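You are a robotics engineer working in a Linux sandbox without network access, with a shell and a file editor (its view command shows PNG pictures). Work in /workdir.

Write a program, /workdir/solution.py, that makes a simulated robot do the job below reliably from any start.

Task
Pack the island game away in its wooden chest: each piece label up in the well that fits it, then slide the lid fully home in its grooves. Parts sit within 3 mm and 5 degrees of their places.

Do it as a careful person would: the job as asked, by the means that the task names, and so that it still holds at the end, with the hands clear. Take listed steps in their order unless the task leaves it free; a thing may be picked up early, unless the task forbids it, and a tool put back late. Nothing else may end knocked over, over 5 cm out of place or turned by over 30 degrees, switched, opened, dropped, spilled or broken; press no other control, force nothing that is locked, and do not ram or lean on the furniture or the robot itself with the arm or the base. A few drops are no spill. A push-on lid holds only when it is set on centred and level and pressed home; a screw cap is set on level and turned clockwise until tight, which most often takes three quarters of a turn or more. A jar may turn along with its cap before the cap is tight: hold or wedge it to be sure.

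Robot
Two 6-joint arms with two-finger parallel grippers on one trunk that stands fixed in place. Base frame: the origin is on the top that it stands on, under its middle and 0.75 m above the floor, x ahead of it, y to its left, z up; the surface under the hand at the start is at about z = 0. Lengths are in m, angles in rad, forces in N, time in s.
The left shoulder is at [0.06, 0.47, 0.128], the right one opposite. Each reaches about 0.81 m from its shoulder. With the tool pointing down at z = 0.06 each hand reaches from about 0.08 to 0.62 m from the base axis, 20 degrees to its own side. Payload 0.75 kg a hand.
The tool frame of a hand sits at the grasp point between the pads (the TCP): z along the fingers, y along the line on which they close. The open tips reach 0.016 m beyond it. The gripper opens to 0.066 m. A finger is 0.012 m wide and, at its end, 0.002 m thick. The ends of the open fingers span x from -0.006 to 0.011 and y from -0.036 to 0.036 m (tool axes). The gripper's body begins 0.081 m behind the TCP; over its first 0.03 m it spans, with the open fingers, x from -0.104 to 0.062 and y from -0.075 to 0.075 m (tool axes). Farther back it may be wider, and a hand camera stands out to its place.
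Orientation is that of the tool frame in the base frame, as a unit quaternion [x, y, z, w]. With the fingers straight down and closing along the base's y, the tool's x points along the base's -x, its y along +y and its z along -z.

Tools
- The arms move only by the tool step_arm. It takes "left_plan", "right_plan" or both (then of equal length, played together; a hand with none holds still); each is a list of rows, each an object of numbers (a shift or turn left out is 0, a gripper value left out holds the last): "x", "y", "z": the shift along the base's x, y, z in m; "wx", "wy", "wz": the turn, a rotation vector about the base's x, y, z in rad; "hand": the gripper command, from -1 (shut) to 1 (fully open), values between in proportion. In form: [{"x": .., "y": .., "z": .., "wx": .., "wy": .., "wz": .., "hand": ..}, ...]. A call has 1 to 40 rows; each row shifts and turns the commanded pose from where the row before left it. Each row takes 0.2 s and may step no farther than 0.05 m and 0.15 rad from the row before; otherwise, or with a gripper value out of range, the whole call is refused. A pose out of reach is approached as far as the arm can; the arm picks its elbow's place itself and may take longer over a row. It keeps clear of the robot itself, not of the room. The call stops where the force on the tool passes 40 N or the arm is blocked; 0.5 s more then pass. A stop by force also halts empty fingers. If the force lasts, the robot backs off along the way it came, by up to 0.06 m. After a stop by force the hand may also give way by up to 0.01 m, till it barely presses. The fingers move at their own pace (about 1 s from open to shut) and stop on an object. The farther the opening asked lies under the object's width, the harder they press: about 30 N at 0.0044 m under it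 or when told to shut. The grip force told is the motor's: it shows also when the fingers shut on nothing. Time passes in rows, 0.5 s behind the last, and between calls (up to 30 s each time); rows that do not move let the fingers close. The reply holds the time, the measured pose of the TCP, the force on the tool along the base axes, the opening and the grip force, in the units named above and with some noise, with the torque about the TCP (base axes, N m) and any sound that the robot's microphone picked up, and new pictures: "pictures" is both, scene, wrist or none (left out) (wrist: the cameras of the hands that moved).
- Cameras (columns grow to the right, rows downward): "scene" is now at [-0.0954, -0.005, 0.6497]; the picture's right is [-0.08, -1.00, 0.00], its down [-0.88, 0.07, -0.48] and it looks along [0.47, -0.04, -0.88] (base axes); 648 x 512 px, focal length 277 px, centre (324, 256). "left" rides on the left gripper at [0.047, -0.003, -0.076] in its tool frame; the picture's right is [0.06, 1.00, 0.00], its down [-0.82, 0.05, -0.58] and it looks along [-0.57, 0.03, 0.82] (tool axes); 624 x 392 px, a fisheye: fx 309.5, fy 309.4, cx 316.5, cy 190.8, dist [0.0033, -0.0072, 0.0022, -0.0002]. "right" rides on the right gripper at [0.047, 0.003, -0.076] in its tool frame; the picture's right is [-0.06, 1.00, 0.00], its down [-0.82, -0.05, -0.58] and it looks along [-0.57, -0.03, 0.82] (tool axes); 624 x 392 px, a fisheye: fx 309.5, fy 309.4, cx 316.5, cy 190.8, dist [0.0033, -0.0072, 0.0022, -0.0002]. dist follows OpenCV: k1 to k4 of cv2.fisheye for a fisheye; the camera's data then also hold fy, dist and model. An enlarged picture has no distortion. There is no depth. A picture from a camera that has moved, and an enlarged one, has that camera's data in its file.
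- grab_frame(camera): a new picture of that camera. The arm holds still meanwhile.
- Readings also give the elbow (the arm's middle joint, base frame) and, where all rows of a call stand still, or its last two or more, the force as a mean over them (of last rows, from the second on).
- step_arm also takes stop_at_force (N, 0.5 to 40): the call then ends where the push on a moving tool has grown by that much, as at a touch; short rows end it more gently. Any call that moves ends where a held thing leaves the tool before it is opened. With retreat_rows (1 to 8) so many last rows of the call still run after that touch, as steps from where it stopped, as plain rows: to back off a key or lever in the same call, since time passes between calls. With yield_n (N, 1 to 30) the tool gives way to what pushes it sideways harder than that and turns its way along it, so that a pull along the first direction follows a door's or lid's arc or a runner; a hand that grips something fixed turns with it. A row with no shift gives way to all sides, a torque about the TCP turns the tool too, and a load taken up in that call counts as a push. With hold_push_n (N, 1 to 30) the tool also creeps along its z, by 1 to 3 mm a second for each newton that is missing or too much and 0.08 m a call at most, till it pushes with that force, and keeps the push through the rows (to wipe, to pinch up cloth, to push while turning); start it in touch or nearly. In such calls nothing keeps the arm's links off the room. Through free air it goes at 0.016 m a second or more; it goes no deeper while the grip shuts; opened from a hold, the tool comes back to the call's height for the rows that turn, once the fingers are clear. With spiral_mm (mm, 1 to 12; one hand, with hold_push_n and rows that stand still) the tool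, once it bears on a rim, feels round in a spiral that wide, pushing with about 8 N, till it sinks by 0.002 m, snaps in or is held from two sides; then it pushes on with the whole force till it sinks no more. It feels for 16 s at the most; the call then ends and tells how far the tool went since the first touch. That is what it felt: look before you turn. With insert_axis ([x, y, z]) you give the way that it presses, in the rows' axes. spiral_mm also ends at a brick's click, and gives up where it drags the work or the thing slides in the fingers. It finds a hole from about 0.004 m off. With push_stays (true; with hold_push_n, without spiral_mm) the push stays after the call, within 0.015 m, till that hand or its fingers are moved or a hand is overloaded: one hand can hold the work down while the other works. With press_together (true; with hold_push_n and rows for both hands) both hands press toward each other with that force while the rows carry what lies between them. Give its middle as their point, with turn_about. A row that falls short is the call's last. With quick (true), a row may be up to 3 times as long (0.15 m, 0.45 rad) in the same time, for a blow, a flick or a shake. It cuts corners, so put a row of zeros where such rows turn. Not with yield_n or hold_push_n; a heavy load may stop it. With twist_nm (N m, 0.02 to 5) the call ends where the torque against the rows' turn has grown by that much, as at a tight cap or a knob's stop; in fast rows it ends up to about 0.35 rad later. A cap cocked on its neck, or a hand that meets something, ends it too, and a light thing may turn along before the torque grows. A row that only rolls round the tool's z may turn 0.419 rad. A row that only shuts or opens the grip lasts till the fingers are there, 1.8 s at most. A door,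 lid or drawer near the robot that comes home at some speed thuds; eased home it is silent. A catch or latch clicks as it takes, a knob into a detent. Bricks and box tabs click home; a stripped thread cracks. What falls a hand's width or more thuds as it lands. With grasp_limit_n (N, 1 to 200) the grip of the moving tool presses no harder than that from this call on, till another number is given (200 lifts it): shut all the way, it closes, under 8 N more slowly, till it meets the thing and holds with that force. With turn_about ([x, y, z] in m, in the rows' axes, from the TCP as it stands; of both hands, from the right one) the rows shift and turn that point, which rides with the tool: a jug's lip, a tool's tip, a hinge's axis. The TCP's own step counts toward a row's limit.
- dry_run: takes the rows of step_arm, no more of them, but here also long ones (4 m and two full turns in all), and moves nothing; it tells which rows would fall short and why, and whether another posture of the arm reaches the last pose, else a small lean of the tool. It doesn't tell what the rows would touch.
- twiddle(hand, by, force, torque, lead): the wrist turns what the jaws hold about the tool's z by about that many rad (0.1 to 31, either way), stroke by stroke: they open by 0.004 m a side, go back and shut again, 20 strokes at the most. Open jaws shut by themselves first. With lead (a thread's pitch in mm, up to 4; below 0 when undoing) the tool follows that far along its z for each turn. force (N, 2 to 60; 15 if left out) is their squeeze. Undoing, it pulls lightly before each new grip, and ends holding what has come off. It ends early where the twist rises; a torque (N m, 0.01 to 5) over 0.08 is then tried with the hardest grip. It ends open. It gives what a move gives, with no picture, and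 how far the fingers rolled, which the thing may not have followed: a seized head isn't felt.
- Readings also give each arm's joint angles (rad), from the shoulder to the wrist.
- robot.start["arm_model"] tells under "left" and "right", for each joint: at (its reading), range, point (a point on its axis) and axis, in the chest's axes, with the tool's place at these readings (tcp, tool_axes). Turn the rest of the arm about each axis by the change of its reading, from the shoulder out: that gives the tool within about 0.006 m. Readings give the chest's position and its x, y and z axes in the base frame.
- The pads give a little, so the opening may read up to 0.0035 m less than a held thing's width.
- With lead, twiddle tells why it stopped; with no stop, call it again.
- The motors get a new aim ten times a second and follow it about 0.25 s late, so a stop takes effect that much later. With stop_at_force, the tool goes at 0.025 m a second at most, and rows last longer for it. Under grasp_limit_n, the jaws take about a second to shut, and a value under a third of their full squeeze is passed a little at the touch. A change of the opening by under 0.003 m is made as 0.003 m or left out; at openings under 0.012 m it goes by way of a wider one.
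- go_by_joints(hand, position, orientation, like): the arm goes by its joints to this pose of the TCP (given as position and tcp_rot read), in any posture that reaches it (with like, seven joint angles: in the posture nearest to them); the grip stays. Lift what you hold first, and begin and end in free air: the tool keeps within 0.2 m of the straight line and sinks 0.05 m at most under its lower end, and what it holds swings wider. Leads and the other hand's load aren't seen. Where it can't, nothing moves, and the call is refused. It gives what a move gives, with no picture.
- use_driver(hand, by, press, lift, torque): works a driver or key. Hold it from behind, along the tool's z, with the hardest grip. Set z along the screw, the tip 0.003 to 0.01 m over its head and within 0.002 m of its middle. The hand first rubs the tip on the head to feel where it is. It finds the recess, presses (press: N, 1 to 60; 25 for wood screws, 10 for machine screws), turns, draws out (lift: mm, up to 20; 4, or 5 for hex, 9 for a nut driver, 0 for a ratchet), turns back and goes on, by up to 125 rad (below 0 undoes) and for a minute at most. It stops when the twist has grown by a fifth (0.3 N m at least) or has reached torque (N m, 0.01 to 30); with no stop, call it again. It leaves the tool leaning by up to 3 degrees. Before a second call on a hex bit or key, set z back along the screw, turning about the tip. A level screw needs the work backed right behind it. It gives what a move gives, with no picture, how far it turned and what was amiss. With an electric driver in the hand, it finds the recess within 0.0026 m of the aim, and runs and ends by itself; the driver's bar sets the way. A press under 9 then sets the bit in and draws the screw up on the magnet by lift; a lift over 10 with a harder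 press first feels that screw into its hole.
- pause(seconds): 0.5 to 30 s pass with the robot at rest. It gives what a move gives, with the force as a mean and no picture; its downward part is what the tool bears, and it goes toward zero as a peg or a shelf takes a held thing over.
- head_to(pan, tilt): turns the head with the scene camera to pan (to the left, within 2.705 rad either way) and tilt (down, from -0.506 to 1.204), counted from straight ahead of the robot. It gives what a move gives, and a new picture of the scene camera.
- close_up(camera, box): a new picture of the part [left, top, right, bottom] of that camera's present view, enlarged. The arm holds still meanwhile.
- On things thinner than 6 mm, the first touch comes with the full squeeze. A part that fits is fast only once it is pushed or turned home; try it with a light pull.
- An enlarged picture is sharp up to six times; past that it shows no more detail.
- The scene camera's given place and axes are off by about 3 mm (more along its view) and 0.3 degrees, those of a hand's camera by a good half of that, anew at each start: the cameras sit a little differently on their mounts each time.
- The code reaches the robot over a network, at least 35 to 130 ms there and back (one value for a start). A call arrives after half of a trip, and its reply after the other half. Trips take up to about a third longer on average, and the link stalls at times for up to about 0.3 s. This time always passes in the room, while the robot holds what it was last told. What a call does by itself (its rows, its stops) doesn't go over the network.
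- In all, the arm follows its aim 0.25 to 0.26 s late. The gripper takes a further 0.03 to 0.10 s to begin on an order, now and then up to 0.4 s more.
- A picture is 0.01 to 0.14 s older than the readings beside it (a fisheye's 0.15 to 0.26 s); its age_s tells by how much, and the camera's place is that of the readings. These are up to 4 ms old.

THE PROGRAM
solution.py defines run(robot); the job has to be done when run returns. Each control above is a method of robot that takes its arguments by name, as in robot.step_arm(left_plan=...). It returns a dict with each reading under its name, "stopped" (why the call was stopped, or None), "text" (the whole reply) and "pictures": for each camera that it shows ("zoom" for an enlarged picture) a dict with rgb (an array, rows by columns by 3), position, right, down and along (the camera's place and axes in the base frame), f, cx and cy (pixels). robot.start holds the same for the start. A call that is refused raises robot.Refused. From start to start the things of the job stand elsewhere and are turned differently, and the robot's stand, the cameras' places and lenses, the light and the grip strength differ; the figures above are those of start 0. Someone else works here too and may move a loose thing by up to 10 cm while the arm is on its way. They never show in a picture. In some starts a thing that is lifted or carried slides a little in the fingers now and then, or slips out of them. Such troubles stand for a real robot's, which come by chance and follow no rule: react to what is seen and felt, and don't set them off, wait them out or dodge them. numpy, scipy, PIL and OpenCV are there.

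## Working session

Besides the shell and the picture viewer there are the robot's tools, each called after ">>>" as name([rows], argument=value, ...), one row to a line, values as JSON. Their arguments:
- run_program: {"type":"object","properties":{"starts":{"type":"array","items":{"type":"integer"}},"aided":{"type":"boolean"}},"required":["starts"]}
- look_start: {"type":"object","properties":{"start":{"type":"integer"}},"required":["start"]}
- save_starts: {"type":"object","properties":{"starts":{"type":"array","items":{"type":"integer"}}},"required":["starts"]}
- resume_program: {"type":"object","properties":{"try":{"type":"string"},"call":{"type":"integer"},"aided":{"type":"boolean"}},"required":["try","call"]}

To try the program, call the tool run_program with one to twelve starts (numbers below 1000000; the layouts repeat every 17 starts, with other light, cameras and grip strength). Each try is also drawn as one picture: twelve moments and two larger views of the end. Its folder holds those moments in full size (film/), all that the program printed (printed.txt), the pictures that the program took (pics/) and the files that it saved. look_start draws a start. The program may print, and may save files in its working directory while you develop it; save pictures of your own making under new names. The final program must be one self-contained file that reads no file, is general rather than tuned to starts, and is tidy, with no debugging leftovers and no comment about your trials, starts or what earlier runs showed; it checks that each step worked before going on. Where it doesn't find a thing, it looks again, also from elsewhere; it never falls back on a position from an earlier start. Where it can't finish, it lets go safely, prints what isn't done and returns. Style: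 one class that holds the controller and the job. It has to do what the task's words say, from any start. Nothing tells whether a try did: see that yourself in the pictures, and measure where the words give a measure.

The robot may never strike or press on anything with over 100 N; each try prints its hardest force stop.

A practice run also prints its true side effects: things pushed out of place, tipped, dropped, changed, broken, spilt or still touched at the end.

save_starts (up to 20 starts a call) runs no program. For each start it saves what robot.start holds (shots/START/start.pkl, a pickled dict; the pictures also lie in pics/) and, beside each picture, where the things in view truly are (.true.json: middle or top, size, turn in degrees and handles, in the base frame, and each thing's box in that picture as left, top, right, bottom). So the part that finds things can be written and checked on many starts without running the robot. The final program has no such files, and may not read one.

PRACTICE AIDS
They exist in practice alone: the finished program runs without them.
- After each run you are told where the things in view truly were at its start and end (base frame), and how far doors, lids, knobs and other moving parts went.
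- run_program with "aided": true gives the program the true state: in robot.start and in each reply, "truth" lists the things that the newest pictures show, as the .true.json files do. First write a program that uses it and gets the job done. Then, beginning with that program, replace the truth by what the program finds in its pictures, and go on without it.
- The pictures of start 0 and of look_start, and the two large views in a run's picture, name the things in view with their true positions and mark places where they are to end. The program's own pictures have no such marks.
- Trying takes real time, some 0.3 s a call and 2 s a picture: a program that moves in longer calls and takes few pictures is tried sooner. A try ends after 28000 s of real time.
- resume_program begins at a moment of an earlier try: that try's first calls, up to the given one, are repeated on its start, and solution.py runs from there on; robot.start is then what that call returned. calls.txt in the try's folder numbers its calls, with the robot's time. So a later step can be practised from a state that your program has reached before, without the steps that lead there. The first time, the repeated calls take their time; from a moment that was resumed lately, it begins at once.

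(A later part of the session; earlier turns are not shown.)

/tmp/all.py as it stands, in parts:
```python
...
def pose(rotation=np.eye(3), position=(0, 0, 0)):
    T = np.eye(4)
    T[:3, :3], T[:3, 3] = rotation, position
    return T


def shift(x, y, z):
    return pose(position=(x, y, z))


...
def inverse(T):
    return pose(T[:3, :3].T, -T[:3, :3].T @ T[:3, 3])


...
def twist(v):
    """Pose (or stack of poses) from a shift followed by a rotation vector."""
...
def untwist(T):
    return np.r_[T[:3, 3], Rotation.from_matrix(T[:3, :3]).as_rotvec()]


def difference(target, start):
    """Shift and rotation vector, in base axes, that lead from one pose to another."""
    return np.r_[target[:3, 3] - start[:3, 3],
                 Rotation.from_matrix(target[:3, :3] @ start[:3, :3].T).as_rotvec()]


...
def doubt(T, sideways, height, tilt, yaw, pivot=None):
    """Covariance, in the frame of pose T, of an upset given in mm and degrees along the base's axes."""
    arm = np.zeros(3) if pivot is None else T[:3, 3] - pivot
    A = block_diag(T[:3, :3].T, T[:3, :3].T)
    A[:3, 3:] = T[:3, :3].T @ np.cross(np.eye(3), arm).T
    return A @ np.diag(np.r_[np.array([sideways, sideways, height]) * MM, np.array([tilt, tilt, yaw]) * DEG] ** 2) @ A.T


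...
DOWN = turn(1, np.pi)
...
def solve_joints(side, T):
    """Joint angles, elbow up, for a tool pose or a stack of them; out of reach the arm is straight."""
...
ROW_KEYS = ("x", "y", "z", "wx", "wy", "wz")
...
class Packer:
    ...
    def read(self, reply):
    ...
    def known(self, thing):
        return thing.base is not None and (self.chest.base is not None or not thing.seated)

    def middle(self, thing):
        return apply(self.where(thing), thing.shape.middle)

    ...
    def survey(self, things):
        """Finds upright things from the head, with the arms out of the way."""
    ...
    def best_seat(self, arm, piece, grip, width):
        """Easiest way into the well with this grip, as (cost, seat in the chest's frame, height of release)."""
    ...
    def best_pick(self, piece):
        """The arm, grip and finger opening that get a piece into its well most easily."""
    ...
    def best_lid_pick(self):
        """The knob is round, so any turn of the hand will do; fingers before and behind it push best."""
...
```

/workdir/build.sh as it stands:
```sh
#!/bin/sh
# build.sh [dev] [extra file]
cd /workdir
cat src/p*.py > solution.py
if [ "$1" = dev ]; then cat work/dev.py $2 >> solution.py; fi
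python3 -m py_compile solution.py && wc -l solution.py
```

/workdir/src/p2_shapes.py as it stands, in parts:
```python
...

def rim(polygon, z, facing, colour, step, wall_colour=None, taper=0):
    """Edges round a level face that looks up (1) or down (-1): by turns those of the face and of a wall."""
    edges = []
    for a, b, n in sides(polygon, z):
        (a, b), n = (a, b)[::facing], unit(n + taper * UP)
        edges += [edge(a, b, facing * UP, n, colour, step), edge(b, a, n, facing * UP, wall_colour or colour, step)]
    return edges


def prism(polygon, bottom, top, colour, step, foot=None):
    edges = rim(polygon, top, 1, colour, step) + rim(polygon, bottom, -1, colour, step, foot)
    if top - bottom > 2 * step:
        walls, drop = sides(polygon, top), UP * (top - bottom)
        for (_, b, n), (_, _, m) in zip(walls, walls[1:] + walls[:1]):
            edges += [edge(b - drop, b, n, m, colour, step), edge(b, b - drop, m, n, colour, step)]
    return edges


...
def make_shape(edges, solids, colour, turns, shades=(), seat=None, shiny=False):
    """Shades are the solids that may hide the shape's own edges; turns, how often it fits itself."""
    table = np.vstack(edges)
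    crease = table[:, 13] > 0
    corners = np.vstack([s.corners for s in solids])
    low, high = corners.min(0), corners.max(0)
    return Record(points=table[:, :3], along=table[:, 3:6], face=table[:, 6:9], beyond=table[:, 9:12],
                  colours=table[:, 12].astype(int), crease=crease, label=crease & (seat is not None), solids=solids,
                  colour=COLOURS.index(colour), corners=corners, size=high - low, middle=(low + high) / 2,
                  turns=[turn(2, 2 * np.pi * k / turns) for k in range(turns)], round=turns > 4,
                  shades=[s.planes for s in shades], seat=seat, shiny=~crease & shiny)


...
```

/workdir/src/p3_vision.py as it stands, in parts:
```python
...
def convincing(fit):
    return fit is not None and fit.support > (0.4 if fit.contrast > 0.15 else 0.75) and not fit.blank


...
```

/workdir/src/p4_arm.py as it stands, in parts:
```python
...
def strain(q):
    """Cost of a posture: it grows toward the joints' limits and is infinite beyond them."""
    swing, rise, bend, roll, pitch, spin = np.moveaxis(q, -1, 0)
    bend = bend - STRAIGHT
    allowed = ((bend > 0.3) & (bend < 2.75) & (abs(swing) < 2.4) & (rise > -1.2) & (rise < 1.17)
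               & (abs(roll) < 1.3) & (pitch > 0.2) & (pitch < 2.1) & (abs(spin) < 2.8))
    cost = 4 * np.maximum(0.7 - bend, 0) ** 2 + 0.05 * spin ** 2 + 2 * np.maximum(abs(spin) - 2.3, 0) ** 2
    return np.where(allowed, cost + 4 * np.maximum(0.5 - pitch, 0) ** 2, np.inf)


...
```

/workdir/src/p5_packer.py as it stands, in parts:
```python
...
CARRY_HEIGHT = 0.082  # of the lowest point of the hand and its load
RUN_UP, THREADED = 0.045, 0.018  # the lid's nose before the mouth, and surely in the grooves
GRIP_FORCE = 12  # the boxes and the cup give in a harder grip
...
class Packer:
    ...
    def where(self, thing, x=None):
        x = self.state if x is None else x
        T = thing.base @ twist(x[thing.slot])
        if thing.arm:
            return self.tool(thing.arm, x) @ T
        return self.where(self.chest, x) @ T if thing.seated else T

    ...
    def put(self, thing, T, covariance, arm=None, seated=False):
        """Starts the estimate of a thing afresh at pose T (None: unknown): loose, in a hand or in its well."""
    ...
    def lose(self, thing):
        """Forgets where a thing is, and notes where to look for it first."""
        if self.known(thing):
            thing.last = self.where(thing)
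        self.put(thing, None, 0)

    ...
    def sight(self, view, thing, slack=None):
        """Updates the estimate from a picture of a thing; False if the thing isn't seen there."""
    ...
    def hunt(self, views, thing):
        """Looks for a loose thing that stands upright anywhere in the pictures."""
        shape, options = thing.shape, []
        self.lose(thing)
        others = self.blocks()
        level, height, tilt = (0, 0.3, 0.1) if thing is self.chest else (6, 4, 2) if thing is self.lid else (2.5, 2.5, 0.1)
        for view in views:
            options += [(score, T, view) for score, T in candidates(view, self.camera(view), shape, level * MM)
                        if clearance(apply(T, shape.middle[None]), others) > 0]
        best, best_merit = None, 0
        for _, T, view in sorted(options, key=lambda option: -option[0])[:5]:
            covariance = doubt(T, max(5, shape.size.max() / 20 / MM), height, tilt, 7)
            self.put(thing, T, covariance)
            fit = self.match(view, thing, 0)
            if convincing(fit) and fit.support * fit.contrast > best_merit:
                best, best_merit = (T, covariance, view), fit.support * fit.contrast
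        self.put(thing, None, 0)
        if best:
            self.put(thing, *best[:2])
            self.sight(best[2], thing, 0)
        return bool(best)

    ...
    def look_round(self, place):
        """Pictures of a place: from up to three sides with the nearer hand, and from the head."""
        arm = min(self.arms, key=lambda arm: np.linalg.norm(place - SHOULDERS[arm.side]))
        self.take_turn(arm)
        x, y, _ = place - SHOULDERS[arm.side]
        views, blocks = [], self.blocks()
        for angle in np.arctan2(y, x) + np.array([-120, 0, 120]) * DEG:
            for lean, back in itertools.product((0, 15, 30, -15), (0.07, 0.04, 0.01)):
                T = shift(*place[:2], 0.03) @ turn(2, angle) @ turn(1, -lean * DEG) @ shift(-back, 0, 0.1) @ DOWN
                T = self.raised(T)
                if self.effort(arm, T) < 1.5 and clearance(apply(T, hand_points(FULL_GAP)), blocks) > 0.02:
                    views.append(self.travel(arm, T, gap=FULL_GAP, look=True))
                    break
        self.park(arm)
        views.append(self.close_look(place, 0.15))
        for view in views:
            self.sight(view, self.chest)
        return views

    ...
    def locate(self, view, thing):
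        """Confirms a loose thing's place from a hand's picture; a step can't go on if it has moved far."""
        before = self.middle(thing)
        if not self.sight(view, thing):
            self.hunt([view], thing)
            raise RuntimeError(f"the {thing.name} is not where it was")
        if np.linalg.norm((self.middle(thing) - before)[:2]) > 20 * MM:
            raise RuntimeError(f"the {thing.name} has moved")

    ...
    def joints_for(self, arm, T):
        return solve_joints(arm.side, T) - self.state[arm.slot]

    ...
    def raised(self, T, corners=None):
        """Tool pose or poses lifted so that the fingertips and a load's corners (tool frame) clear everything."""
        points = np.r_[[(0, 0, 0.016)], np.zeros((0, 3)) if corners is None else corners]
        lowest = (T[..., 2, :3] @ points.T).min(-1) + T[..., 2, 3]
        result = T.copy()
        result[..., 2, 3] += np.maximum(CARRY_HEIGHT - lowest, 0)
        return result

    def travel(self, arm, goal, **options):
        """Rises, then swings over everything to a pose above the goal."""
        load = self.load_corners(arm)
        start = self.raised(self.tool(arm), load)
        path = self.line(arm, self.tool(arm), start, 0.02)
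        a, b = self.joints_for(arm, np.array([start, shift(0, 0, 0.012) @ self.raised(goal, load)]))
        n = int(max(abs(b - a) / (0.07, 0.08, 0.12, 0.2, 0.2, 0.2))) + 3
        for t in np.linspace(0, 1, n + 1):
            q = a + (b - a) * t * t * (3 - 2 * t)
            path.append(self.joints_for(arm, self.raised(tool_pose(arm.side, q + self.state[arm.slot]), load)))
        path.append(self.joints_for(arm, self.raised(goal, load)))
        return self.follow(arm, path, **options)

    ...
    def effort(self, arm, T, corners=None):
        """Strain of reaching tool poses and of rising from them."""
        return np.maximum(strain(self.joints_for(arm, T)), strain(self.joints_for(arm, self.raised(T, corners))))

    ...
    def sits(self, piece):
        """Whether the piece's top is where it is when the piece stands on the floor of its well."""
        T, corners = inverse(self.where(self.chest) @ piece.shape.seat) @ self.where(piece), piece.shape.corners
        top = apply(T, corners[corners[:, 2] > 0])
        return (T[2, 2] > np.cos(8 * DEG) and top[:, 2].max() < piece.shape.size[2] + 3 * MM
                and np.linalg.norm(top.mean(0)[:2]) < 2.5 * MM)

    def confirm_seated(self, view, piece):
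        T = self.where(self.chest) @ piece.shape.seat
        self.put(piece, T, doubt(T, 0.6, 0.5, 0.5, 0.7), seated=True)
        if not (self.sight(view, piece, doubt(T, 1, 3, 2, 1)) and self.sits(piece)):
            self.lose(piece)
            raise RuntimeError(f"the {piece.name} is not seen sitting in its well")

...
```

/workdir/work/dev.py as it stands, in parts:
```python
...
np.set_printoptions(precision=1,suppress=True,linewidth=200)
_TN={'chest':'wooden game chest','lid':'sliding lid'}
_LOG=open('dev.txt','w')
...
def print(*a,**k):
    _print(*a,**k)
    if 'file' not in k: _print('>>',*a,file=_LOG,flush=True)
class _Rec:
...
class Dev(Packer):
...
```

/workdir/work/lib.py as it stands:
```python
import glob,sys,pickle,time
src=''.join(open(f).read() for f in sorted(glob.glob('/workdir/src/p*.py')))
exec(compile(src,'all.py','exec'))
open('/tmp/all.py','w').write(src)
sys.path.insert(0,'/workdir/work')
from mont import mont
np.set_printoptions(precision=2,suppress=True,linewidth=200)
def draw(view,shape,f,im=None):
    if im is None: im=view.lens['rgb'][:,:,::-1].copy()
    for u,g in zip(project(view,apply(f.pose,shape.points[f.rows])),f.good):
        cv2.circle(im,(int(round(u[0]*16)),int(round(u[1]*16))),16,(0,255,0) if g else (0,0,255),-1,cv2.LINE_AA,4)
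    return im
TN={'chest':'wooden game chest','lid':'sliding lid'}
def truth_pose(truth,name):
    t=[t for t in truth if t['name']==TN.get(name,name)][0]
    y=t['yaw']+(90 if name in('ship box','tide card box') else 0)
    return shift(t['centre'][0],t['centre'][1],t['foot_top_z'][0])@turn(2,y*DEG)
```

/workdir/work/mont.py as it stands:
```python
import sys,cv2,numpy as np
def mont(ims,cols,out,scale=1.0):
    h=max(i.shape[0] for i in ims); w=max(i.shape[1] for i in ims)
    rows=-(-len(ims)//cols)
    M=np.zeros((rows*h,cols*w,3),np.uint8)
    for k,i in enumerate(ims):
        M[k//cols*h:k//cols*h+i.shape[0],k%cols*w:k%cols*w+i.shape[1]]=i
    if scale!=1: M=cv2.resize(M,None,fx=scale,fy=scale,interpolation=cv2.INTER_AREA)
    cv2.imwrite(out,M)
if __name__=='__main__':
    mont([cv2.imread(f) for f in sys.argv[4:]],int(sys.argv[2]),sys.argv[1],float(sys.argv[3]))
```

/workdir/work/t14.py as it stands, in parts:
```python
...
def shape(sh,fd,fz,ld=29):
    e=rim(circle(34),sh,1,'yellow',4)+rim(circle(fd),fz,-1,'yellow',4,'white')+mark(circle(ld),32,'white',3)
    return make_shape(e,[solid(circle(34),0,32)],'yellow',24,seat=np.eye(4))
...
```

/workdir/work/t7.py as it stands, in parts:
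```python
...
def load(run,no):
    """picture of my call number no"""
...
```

View /tmp/m.png

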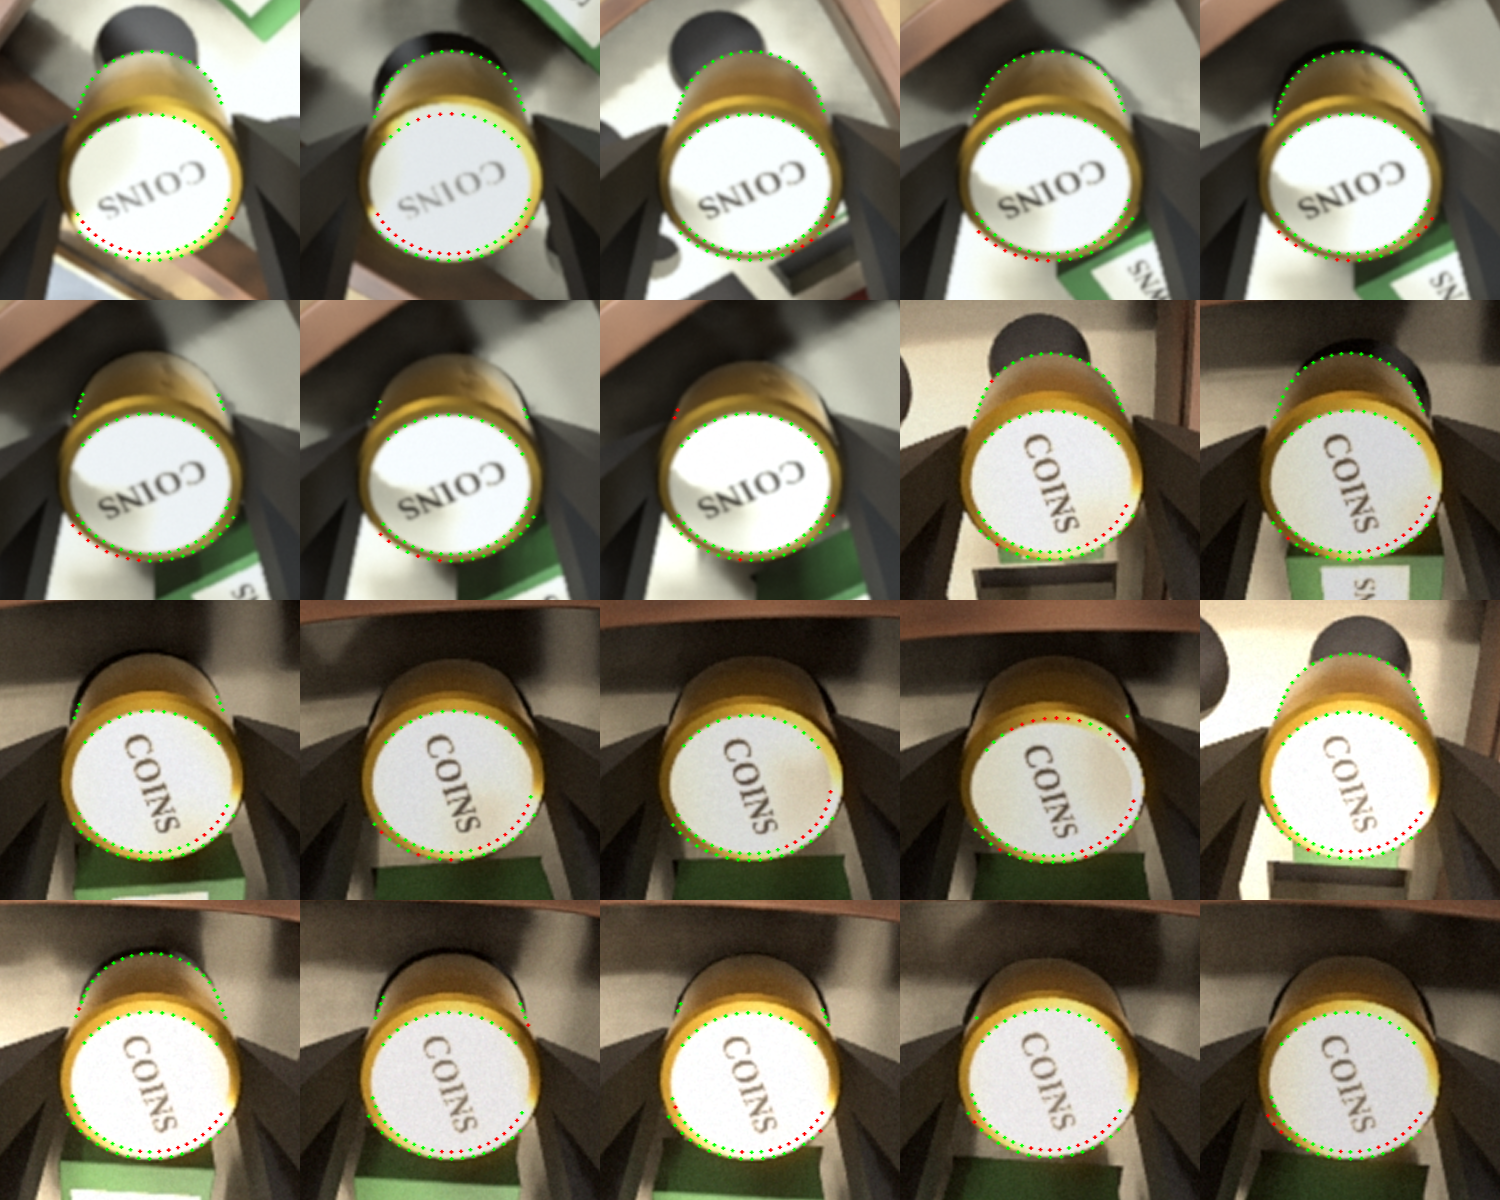

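```bash
cd /workdir && cat work/oor.py; cat > /tmp/x.py <<'E'
exec(open('/workdir/work/lib.py').read())
log=pickle.load(open('/workdir/runs/016_start9/log.pkl','rb'))
for n,name,kw,r in log[62:67]:
    rows=kw.get('left_plan')
    T=pose(Rotation.from_quat(r['left_tcp_rot']).as_matrix(),r['left_position'])
    print(n,name,len(rows) if rows else list(kw),'pos',T[:3,3],'z',T[:3,2],'q',solve_joints('left',T),np.array(r['left_joint angles']))
    if rows: print('   sum',np.array([[x.get(k,0) for k in ROW_KEYS] for x in rows]).sum(0))
print(log[65][3]['text'][:600])
E
python3 /tmp/x.py
```

```text
exec(open('/workdir/work/lib.py').read())
for run in sys.argv[1:]:
    log=pickle.load(open('/workdir/runs/%s/log.pkl'%run,'rb')); prev=None
    for n,name,kw,r in log:
        if 'left_position' not in r: continue
        for k in r:
            if 'out of reach' in k:
                s=k.split()[0]
                T=pose(Rotation.from_quat(prev[s+'_tcp_rot']).as_matrix(),prev[s+'_position']); qs=[]
                for row in kw[s+'_plan']:
                    v=[row.get(a,0) for a in ROW_KEYS]; T=pose(twist(v)[:3,:3]@T[:3,:3],T[:3,3]+v[:3]); qs.append(solve_joints(s,T))
                qs=np.array(qs)
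                print(run,n,k,r[k],len(qs),'\n   end joints',np.array(r[s+'_joint angles']),'\n   min',qs.min(0),'max',qs.max(0),'end',qs[-1], 'step',abs(np.diff(qs,axis=0)).max(0))
        prev=r
print([ (j['range']) for j in log[0][3]['arm_model']['left']['joints']] if 'joints' in log[0][3]['arm_model']['left'] else log[0][3]['arm_model']['left'])
62 step_arm 8 pos [0.39 0.06 0.09] z [ 0.02  0.02 -1.  ] q [-0.9   0.65  1.05  0.03  1.44 -0.89] [ 0.9   0.66  0.    1.05 -0.03  1.44  0.89]
   sum [ 0.   -0.    0.08 -0.03 -0.03  0.01]
63 step_arm 4 pos [0.39 0.06 0.09] z [ 0.02  0.02 -1.  ] q [-0.9   0.65  1.05  0.03  1.44 -0.89] [ 0.9   0.65  0.    1.05 -0.03  1.44  0.89]
   sum [0. 0. 0. 0. 0. 0.]
64 step_arm 2 pos [0.39 0.06 0.1 ] z [ 0.02  0.02 -1.  ] q [-0.9   0.65  1.03  0.03  1.46 -0.89] [ 0.9   0.65  0.    1.03 -0.03  1.47  0.89]
   sum [-0.    0.    0.01  0.   -0.    0.  ]
65 step_arm 35 pos [0.45 0.07 0.15] z [-0.02  0.04 -1.  ] q [-0.81  0.98  0.26  0.02  1.95  1.75] [ 0.81  0.98  0.    0.26 -0.02  1.95 -1.75]
   sum [ 0.06  0.01  0.03  0.07  0.07 -3.03]
66 step_arm 4 pos [0.45 0.07 0.15] z [-0.02  0.04 -1.  ] q [-0.81  0.98  0.25  0.02  1.95  1.75] [ 0.81  0.98  0.    0.26 -0.02  1.95 -1.75]
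   sum [0. 0. 0. 0. 0. 0.]
t: 156.3
left_position: [0.4466, 0.0695, 0.1453]
left_tcp_rot: [0.957, 0.29, -0.003, -0.023]
left_wrist_force: [-2.2, 2.1, 0.6]
left_wrist_torque: [-0.08, -0.06, -0.02]
left_finger_gap: 0.0659
left_gripper_force: 0.0
left_joint angles: [0.808, 0.977, 0.0, 0.258, -0.017, 1.95, -1.751]
left_elbow: [0.255, 0.2658, 0.2459]
left hand out of reach, approached as far as the arm can: row 27 (row 27: the arm is stretched; short by 0.003 m and 0.087 rad)
right_position: [0.267, -0.6276, 0.2227]
right_tcp_rot: [0.304, 0.952, -0.039, -0.001]
right_wrist_force: [-0.3, 0.8, 0.6]
right_wrist_torque: [0.03, 0
```

```bash
cd /workdir && cat > /tmp/x.py <<'E'
exec(open('/workdir/work/lib.py').read())
np.set_printoptions(precision=3)
for run in ('016_start0','016_start3','016_start6'):
  log=pickle.load(open('/workdir/runs/%s/log.pkl'%run,'rb'))
  for s in ('left','right'):
    P=lambda r:pose(Rotation.from_quat(r[s+'_tcp_rot']).as_matrix(),r[s+'_position'])
    C=P(log[0][3]); C0=C.copy(); C[:3,:3]=DOWN[:3,:3]; D=[]; Q=[]
    for n,name,kw,r in log[1:]:
        rows=kw.get(s+'_plan')
        if not rows: continue
        for row in rows:
            v=[row.get(a,0) for a in ROW_KEYS]; C=pose(twist(v)[:3,:3]@C[:3,:3],C[:3,3]+v[:3])
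        D.append(solve_joints(s,C)-solve_joints(s,P(r))); Q.append(difference(C,P(r)))
    D=np.array(D); Q=np.array(Q); print(run,s,len(D),'start',untwist(inverse(DOWN)@C0)[3:],'\n mean',D.mean(0),'sd',D.std(0),'\n cart',Q.mean(0),Q.std(0))
E
python3 /tmp/x.py
```

```text
016_start0 left 130 start [-0.008  0.006  0.   ] 
 mean [-0.001  0.003 -0.003  0.001 -0.011 -0.002] sd [0.004 0.013 0.012 0.007 0.009 0.007] 
 cart [ 0.001 -0.002 -0.    -0.008 -0.006  0.003] [0.001 0.001 0.007 0.012 0.009 0.004]
016_start0 right 147 start [ 0.012  0.008 -0.002] 
 mean [ 0.004  0.02   0.006 -0.007 -0.027  0.011] sd [0.004 0.012 0.012 0.006 0.008 0.006] 
 cart [ 0.002  0.002 -0.009 -0.002 -0.004 -0.002] [0.002 0.002 0.005 0.01  0.008 0.003]
016_start3 left 100 start [-0.008  0.006  0.002] 
 mean [-0.     0.006 -0.004  0.001 -0.017 -0.002] sd [0.004 0.014 0.013 0.006 0.011 0.007] 
 cart [ 0.002 -0.003 -0.001 -0.011 -0.007  0.003] [0.001 0.002 0.007 0.013 0.007 0.003]
016_start3 right 115 start [ 0.012  0.008 -0.002] 
 mean [ 0.006  0.009  0.012 -0.005 -0.031  0.01 ] sd [0.005 0.016 0.013 0.007 0.01  0.006] 
 cart [ 0.     0.002 -0.006  0.004 -0.008 -0.001] [0.002 0.003 0.006 0.012 0.011 0.004]
016_start6 left 145 start [-0.008  0.008  0.002] 
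 mean [ 0.001  0.002 -0.002  0.001 -0.013 -0.002] sd [0.004 0.013 0.011 0.006 0.009 0.008] 
 cart [ 0.002 -0.002  0.001 -0.011 -0.005  0.002] [0.001 0.001 0.006 0.012 0.006 0.004]
016_start6 right 116 start [ 0.01   0.006 -0.   ] 
 mean [ 0.006  0.023  0.004 -0.007 -0.03   0.007] sd [0.004 0.013 0.009 0.004 0.007 0.005] 
 cart [ 0.003  0.002 -0.01  -0.002 -0.004 -0.   ] [0.001 0.001 0.005 0.009 0.011 0.003]
```

```bash
cd /workdir && cat > /tmp/x.py <<'E'
exec(open('/workdir/work/lib.py').read())
np.set_printoptions(precision=3)
log=pickle.load(open('/workdir/runs/016_start9/log.pkl','rb')); s='left'
P=lambda r:pose(Rotation.from_quat(r[s+'_tcp_rot']).as_matrix(),r[s+'_position'])
C=P(log[0][3]); C[:3,:3]=DOWN[:3,:3]
for n,name,kw,r in log[1:68]:
    rows=kw.get(s+'_plan')
    if not rows: continue
    for k,row in enumerate(rows):
        v=[row.get(a,0) for a in ROW_KEYS]; C=pose(twist(v)[:3,:3]@C[:3,:3],C[:3,3]+v[:3])
        if n==65 and k%4==0: print('  ',k,C[:3,3],C[:3,2],solve_joints(s,C))
    if n>60: print(n,C[:3,3],P(r)[:3,3],solve_joints(s,C),solve_joints(s,P(r)))
E
python3 /tmp/x.py; grep offsets runs/016_start9/dev.txt
```

```text
61 [0.392 0.063 0.035] [0.392 0.063 0.042] [-0.898  0.691  1.171  0.032  1.273 -0.895] [-0.898  0.68   1.167  0.03   1.289 -0.886]
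62 [0.395 0.06  0.112] [0.393 0.062 0.09 ] [-0.898  0.617  1.042  0.033  1.438 -0.9  ] [-0.897  0.654  1.05   0.03   1.441 -0.893]
63 [0.395 0.06  0.112] [0.393 0.062 0.091] [-0.898  0.617  1.042  0.033  1.438 -0.9  ] [-0.897  0.653  1.049  0.03   1.441 -0.893]
64 [0.395 0.06  0.12 ] [0.393 0.062 0.098] [-0.898  0.613  1.022  0.033  1.462 -0.901] [-0.897  0.651  1.031  0.031  1.463 -0.895]
   0 [0.395 0.06  0.122] [ 0.054 -0.014 -0.998] [-0.898  0.613  1.018  0.033  1.466 -0.902]
   4 [0.4   0.06  0.109] [ 0.032  0.006 -0.999] [-0.888  0.655  0.984  0.029  1.486 -0.66 ]
   8 [0.409 0.061 0.114] [ 0.026  0.002 -1.   ] [-0.873  0.68   0.922  0.021  1.524 -0.297]
   12 [0.419 0.061 0.121] [ 0.015  0.001 -1.   ] [-0.854  0.719  0.831  0.012  1.583  0.169]
   16 [0.43  0.063 0.128] [ 0.004  0.006 -1.   ] [-0.836  0.77   0.713  0.007  1.661  0.683]
   20 [0.44  0.065 0.136] [-0.003  0.017 -1.   ] [-0.82   0.832  0.574  0.01   1.749  1.194]
   24 [0.448 0.069 0.142] [-0.003  0.028 -1.   ] [-0.808  0.903  0.417  0.018  1.844  1.655]
   28 [0.455 0.072 0.146] [ 0.001  0.037 -0.999] [-0.8    1.007  0.196  0.029  1.964  2.015]
   32 [0.458 0.074 0.149] [ 0.021  0.027 -0.999] [-0.795  0.919  0.359  0.035  1.867  2.245]
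65 [0.458 0.074 0.149] [0.447 0.07  0.145] [-0.795  0.919  0.359  0.035  1.867  2.245] [-0.809  0.977  0.259  0.017  1.949  1.75 ]
66 [0.458 0.074 0.149] [0.447 0.07  0.145] [-0.795  0.919  0.359  0.035  1.867  2.245] [-0.808  0.983  0.248  0.017  1.955  1.749]
67 [0.458 0.074 0.149] [0.447 0.07  0.145] [-0.795  0.919  0.359  0.035  1.867  2.245] [-0.808  0.99   0.233  0.017  1.962  1.749]
#197 t493 left offsets [ 0.9  0.2  0.  -2.   0.9 -2.5] mount [ 1.4  0.7 -1.  -0.4  0.6  0.8]
#197 t493 right offsets [-1.5 -0.1  0.6  3.7 -0.2 -2.7] mount [ 0.8 -0.9  0.2 -1.4 -1.6 -0. ]
```

```bash
cd /workdir && python3 - <<'E'
def rep(f,pairs):
    s=open(f).read()
    for a,b in pairs:
        assert s.count(a)==1,(s.count(a),a)
        s=s.replace(a,b)
    open(f,'w').write(s)
rep('src/p2_shapes.py',[
('def rim(polygon, z, facing, colour, step, wall_colour=None, taper=0):','def rim(polygon, z, facing, colour, step, taper=0):'),
('wall_colour or colour','colour'),
('def prism(polygon, bottom, top, colour, step, foot=None):','def prism(polygon, bottom, top, colour, step):'),
('rim(polygon, bottom, -1, colour, step, foot)','rim(polygon, bottom, -1, colour, step)'),
('''    """Shades are the solids that may hide the shape's own edges; turns, how often it fits itself."""''',
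'''    """Turns is how often the shape fits itself; shades may hide its own edges; shiny edges have any colour."""'''),
])
rep('src/p4_arm.py',[('(bend > 0.3)','(bend > 0.35)')])
rep('src/p5_packer.py',[
('''            if convincing(fit) and fit.support * fit.contrast > best_merit:
                best, best_merit = (T, covariance, view), fit.support * fit.contrast
''','''            merit = fit.support * fit.contrast * fit.share ** 2 if convincing(fit) else 0
            if merit > best_merit:
                best, best_merit = (T, covariance, view), merit
'''),
('if self.effort(arm, T) < 1.5 and','if self.effort(arm, T) < 0.7 and'),
('''            self.hunt([view], thing)
            raise RuntimeError(f"the {thing.name} is not where it was")''','''            if thing is self.chest:
                self.hunt([view], thing)
            else:
                self.lose(thing)
            raise RuntimeError(f"the {thing.name} is not where it was")'''),
('''        a, b = self.joints_for(arm, np.array([start, shift(0, 0, 0.012) @ self.raised(goal, load)]))''',
 '''        a, b = self.joints_for(arm, np.array([start, OVERSHOOT @ self.raised(goal, load)]))'''),
('''        return np.maximum(strain(self.joints_for(arm, T)), strain(self.joints_for(arm, self.raised(T, corners))))''',
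 '''        above = OVERSHOOT @ self.raised(T, corners)
        return np.maximum(strain(self.joints_for(arm, T)), strain(self.joints_for(arm, above)))'''),
('''RUN_UP, THREADED''','''OVERSHOOT = shift(0, 0, 0.012)  # a swing ends from above, which leaves the joints' play on one side
RUN_UP, THREADED'''),
('''        T = self.where(self.chest) @ piece.shape.seat
        self.put(piece, T, doubt(T, 0.6, 0.5, 0.5, 0.7), seated=True)
        if not (self.sight(view, piece, doubt(T, 1, 3, 2, 1)) and self.sits(piece)):''','''        self.note_seated(piece)
        if not (self.sight(view, piece, doubt(self.where(piece), 1, 3, 2, 1)) and self.sits(piece)):'''),
('''    def confirm_seated(self, view, piece):''','''    def note_seated(self, piece):
        """From now on the piece's place is reckoned from its well, in the fitting turn nearest to its own."""
        seats = self.where(self.chest) @ piece.shape.seat @ np.array(piece.shape.turns)
        T = seats[(seats * self.where(piece)).sum((1, 2)).argmax()]
        self.put(piece, T, doubt(T, 0.6, 0.5, 0.5, 0.7), seated=True)

    def confirm_seated(self, view, piece):'''),
('''                T = self.where(self.chest) @ piece.shape.seat
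                return self.put(piece, T, doubt(T, 0.6, 0.5, 0.5, 0.7), seated=True)''','''                return self.note_seated(piece)'''),
])
E
cat work/t4.py | head -40; ls runs | tr '\n' ' '
```

```text
from lib import *
# offline survey + plan test
class Fake:
    def __init__(s,L): s.start=L[3][1]; s.L=L
import sys
for d in sorted(glob.glob('../runs/007_*'))[int(sys.argv[1])::2]:
    L=pickle.load(open(d+'/log.pkl','rb')); p=Packer(Fake(L)); t0=time.time()
    for a in p.arms: a.parked=True
    p.overview=p.view(L[3][1]['pictures']['scene']); V=[p.view(r['pictures']['zoom']) for t,r in L if t=='tile']
    out=[]
    for th in p.things:
        t1=time.time(); ok=p.hunt([p.overview] if th.name in('chest','lid') else V,th)
        if ok:
            e=difference(p.where(th),truth_pose(L[-1][1],th.name)); per=360/len(th.shape.turns)
            out.append('%s %.0f,%.0f,%.0f|%.0f'%(th.name[:4],*e[:3]*1e3,0 if th.shape.round else (e[5]/DEG+per/2)%per-per/2))
        else: out.append(th.name+' MISSING')
    print(d[-2:],p.state[p.head_slot]*1e3,'; '.join(out),flush=True)
    t1=time.time(); o=[]
    for pc in p.pieces:
        try:
            pl=p.best_pick(pc); T=p.where(pc)@pl.grip; direct=p.best_seat(pl.arm,pc,pl.grip,pl.width)
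            o.append('%s %s l%.0f c%.1f+%.1f %s'%(pc.name[:4],pl.arm.side[0],np.arcsin(-T[2,0])/DEG,pl.cost,pl.onward,'r%.0f'%(direct[2]*1e3) if direct[1] is not None else 'STAGE'))
        except RuntimeError as e: o.append(str(e))
        p.put(pc,p.where(p.chest)@pc.shape.seat,0,seated=True)
    print('   ','; '.join(o),'%.1fs'%(time.time()-t1))
002_start1 003_start0 004_start0 005_start1 006_start1 007_start17 007_start19 007_start21 007_start24 007_start26 007_start27 007_start28 007_start29 007_start31 007_start32 007_start43 007_start56 008_start0 009_start0 010_start0 010_start1 011_start0 011_start1 011_start2 012_start0 012_start1 012_start2 012_start3 012_start4 012_start5 013_start0 013_start1 013_start9 014_start0 014_start9 015_start0 015_start3 015_start4 015_start5 016_start0 016_start3 016_start6 016_start9 
```

```bash
cd /workdir && cat > work/survey1.py <<'E'
def plan_all(p,truth):
    e0=p.middle(p.chest)-truth['wooden game chest']['centre']; out=[]
    for th in p.things:
        t=truth.get(_TN.get(th.name,th.name))
        if not p.known(th): out.append(th.name+' MISSING'); continue
        e=(p.middle(th)-t['centre']-e0)*1e3
        if np.linalg.norm(e)>7: out.append('%s %s'%(th.name[:4],e.round(0)))
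    for pc in p.pieces:
        if not p.known(pc): continue
        try:
            pl=p.best_pick(pc); direct=p.best_seat(pl.arm,pc,pl.grip,pl.width)
            if direct[1] is None or pl.cost+pl.onward>4: out.append('%s %s c%.1f+%.1f%s'%(pc.name[:4],pl.arm.side[0],pl.cost,pl.onward,'' if direct[1] is not None else ' STAGE'))
        except RuntimeError as e: out.append(str(e))
        p.put(pc,p.where(p.chest)@pc.shape.seat,0,seated=True)
    try: pl=p.best_lid_pick(); out.append('lid %.1f'%pl.cost)
    except RuntimeError as e: out.append(str(e))
    return '; '.join(out)
def run(robot):
    r=_Rec(robot); p=Dev(r)
    try:
        p.survey(p.things); print(r.n,plan_all(p,r.truth))
    except Exception: traceback.print_exc(file=__import__('sys').stdout)
    finally: pickle.dump(r.log,open('log.pkl','wb'))
E
./build.sh dev work/survey1.py
```

```text
1607 solution.py
```

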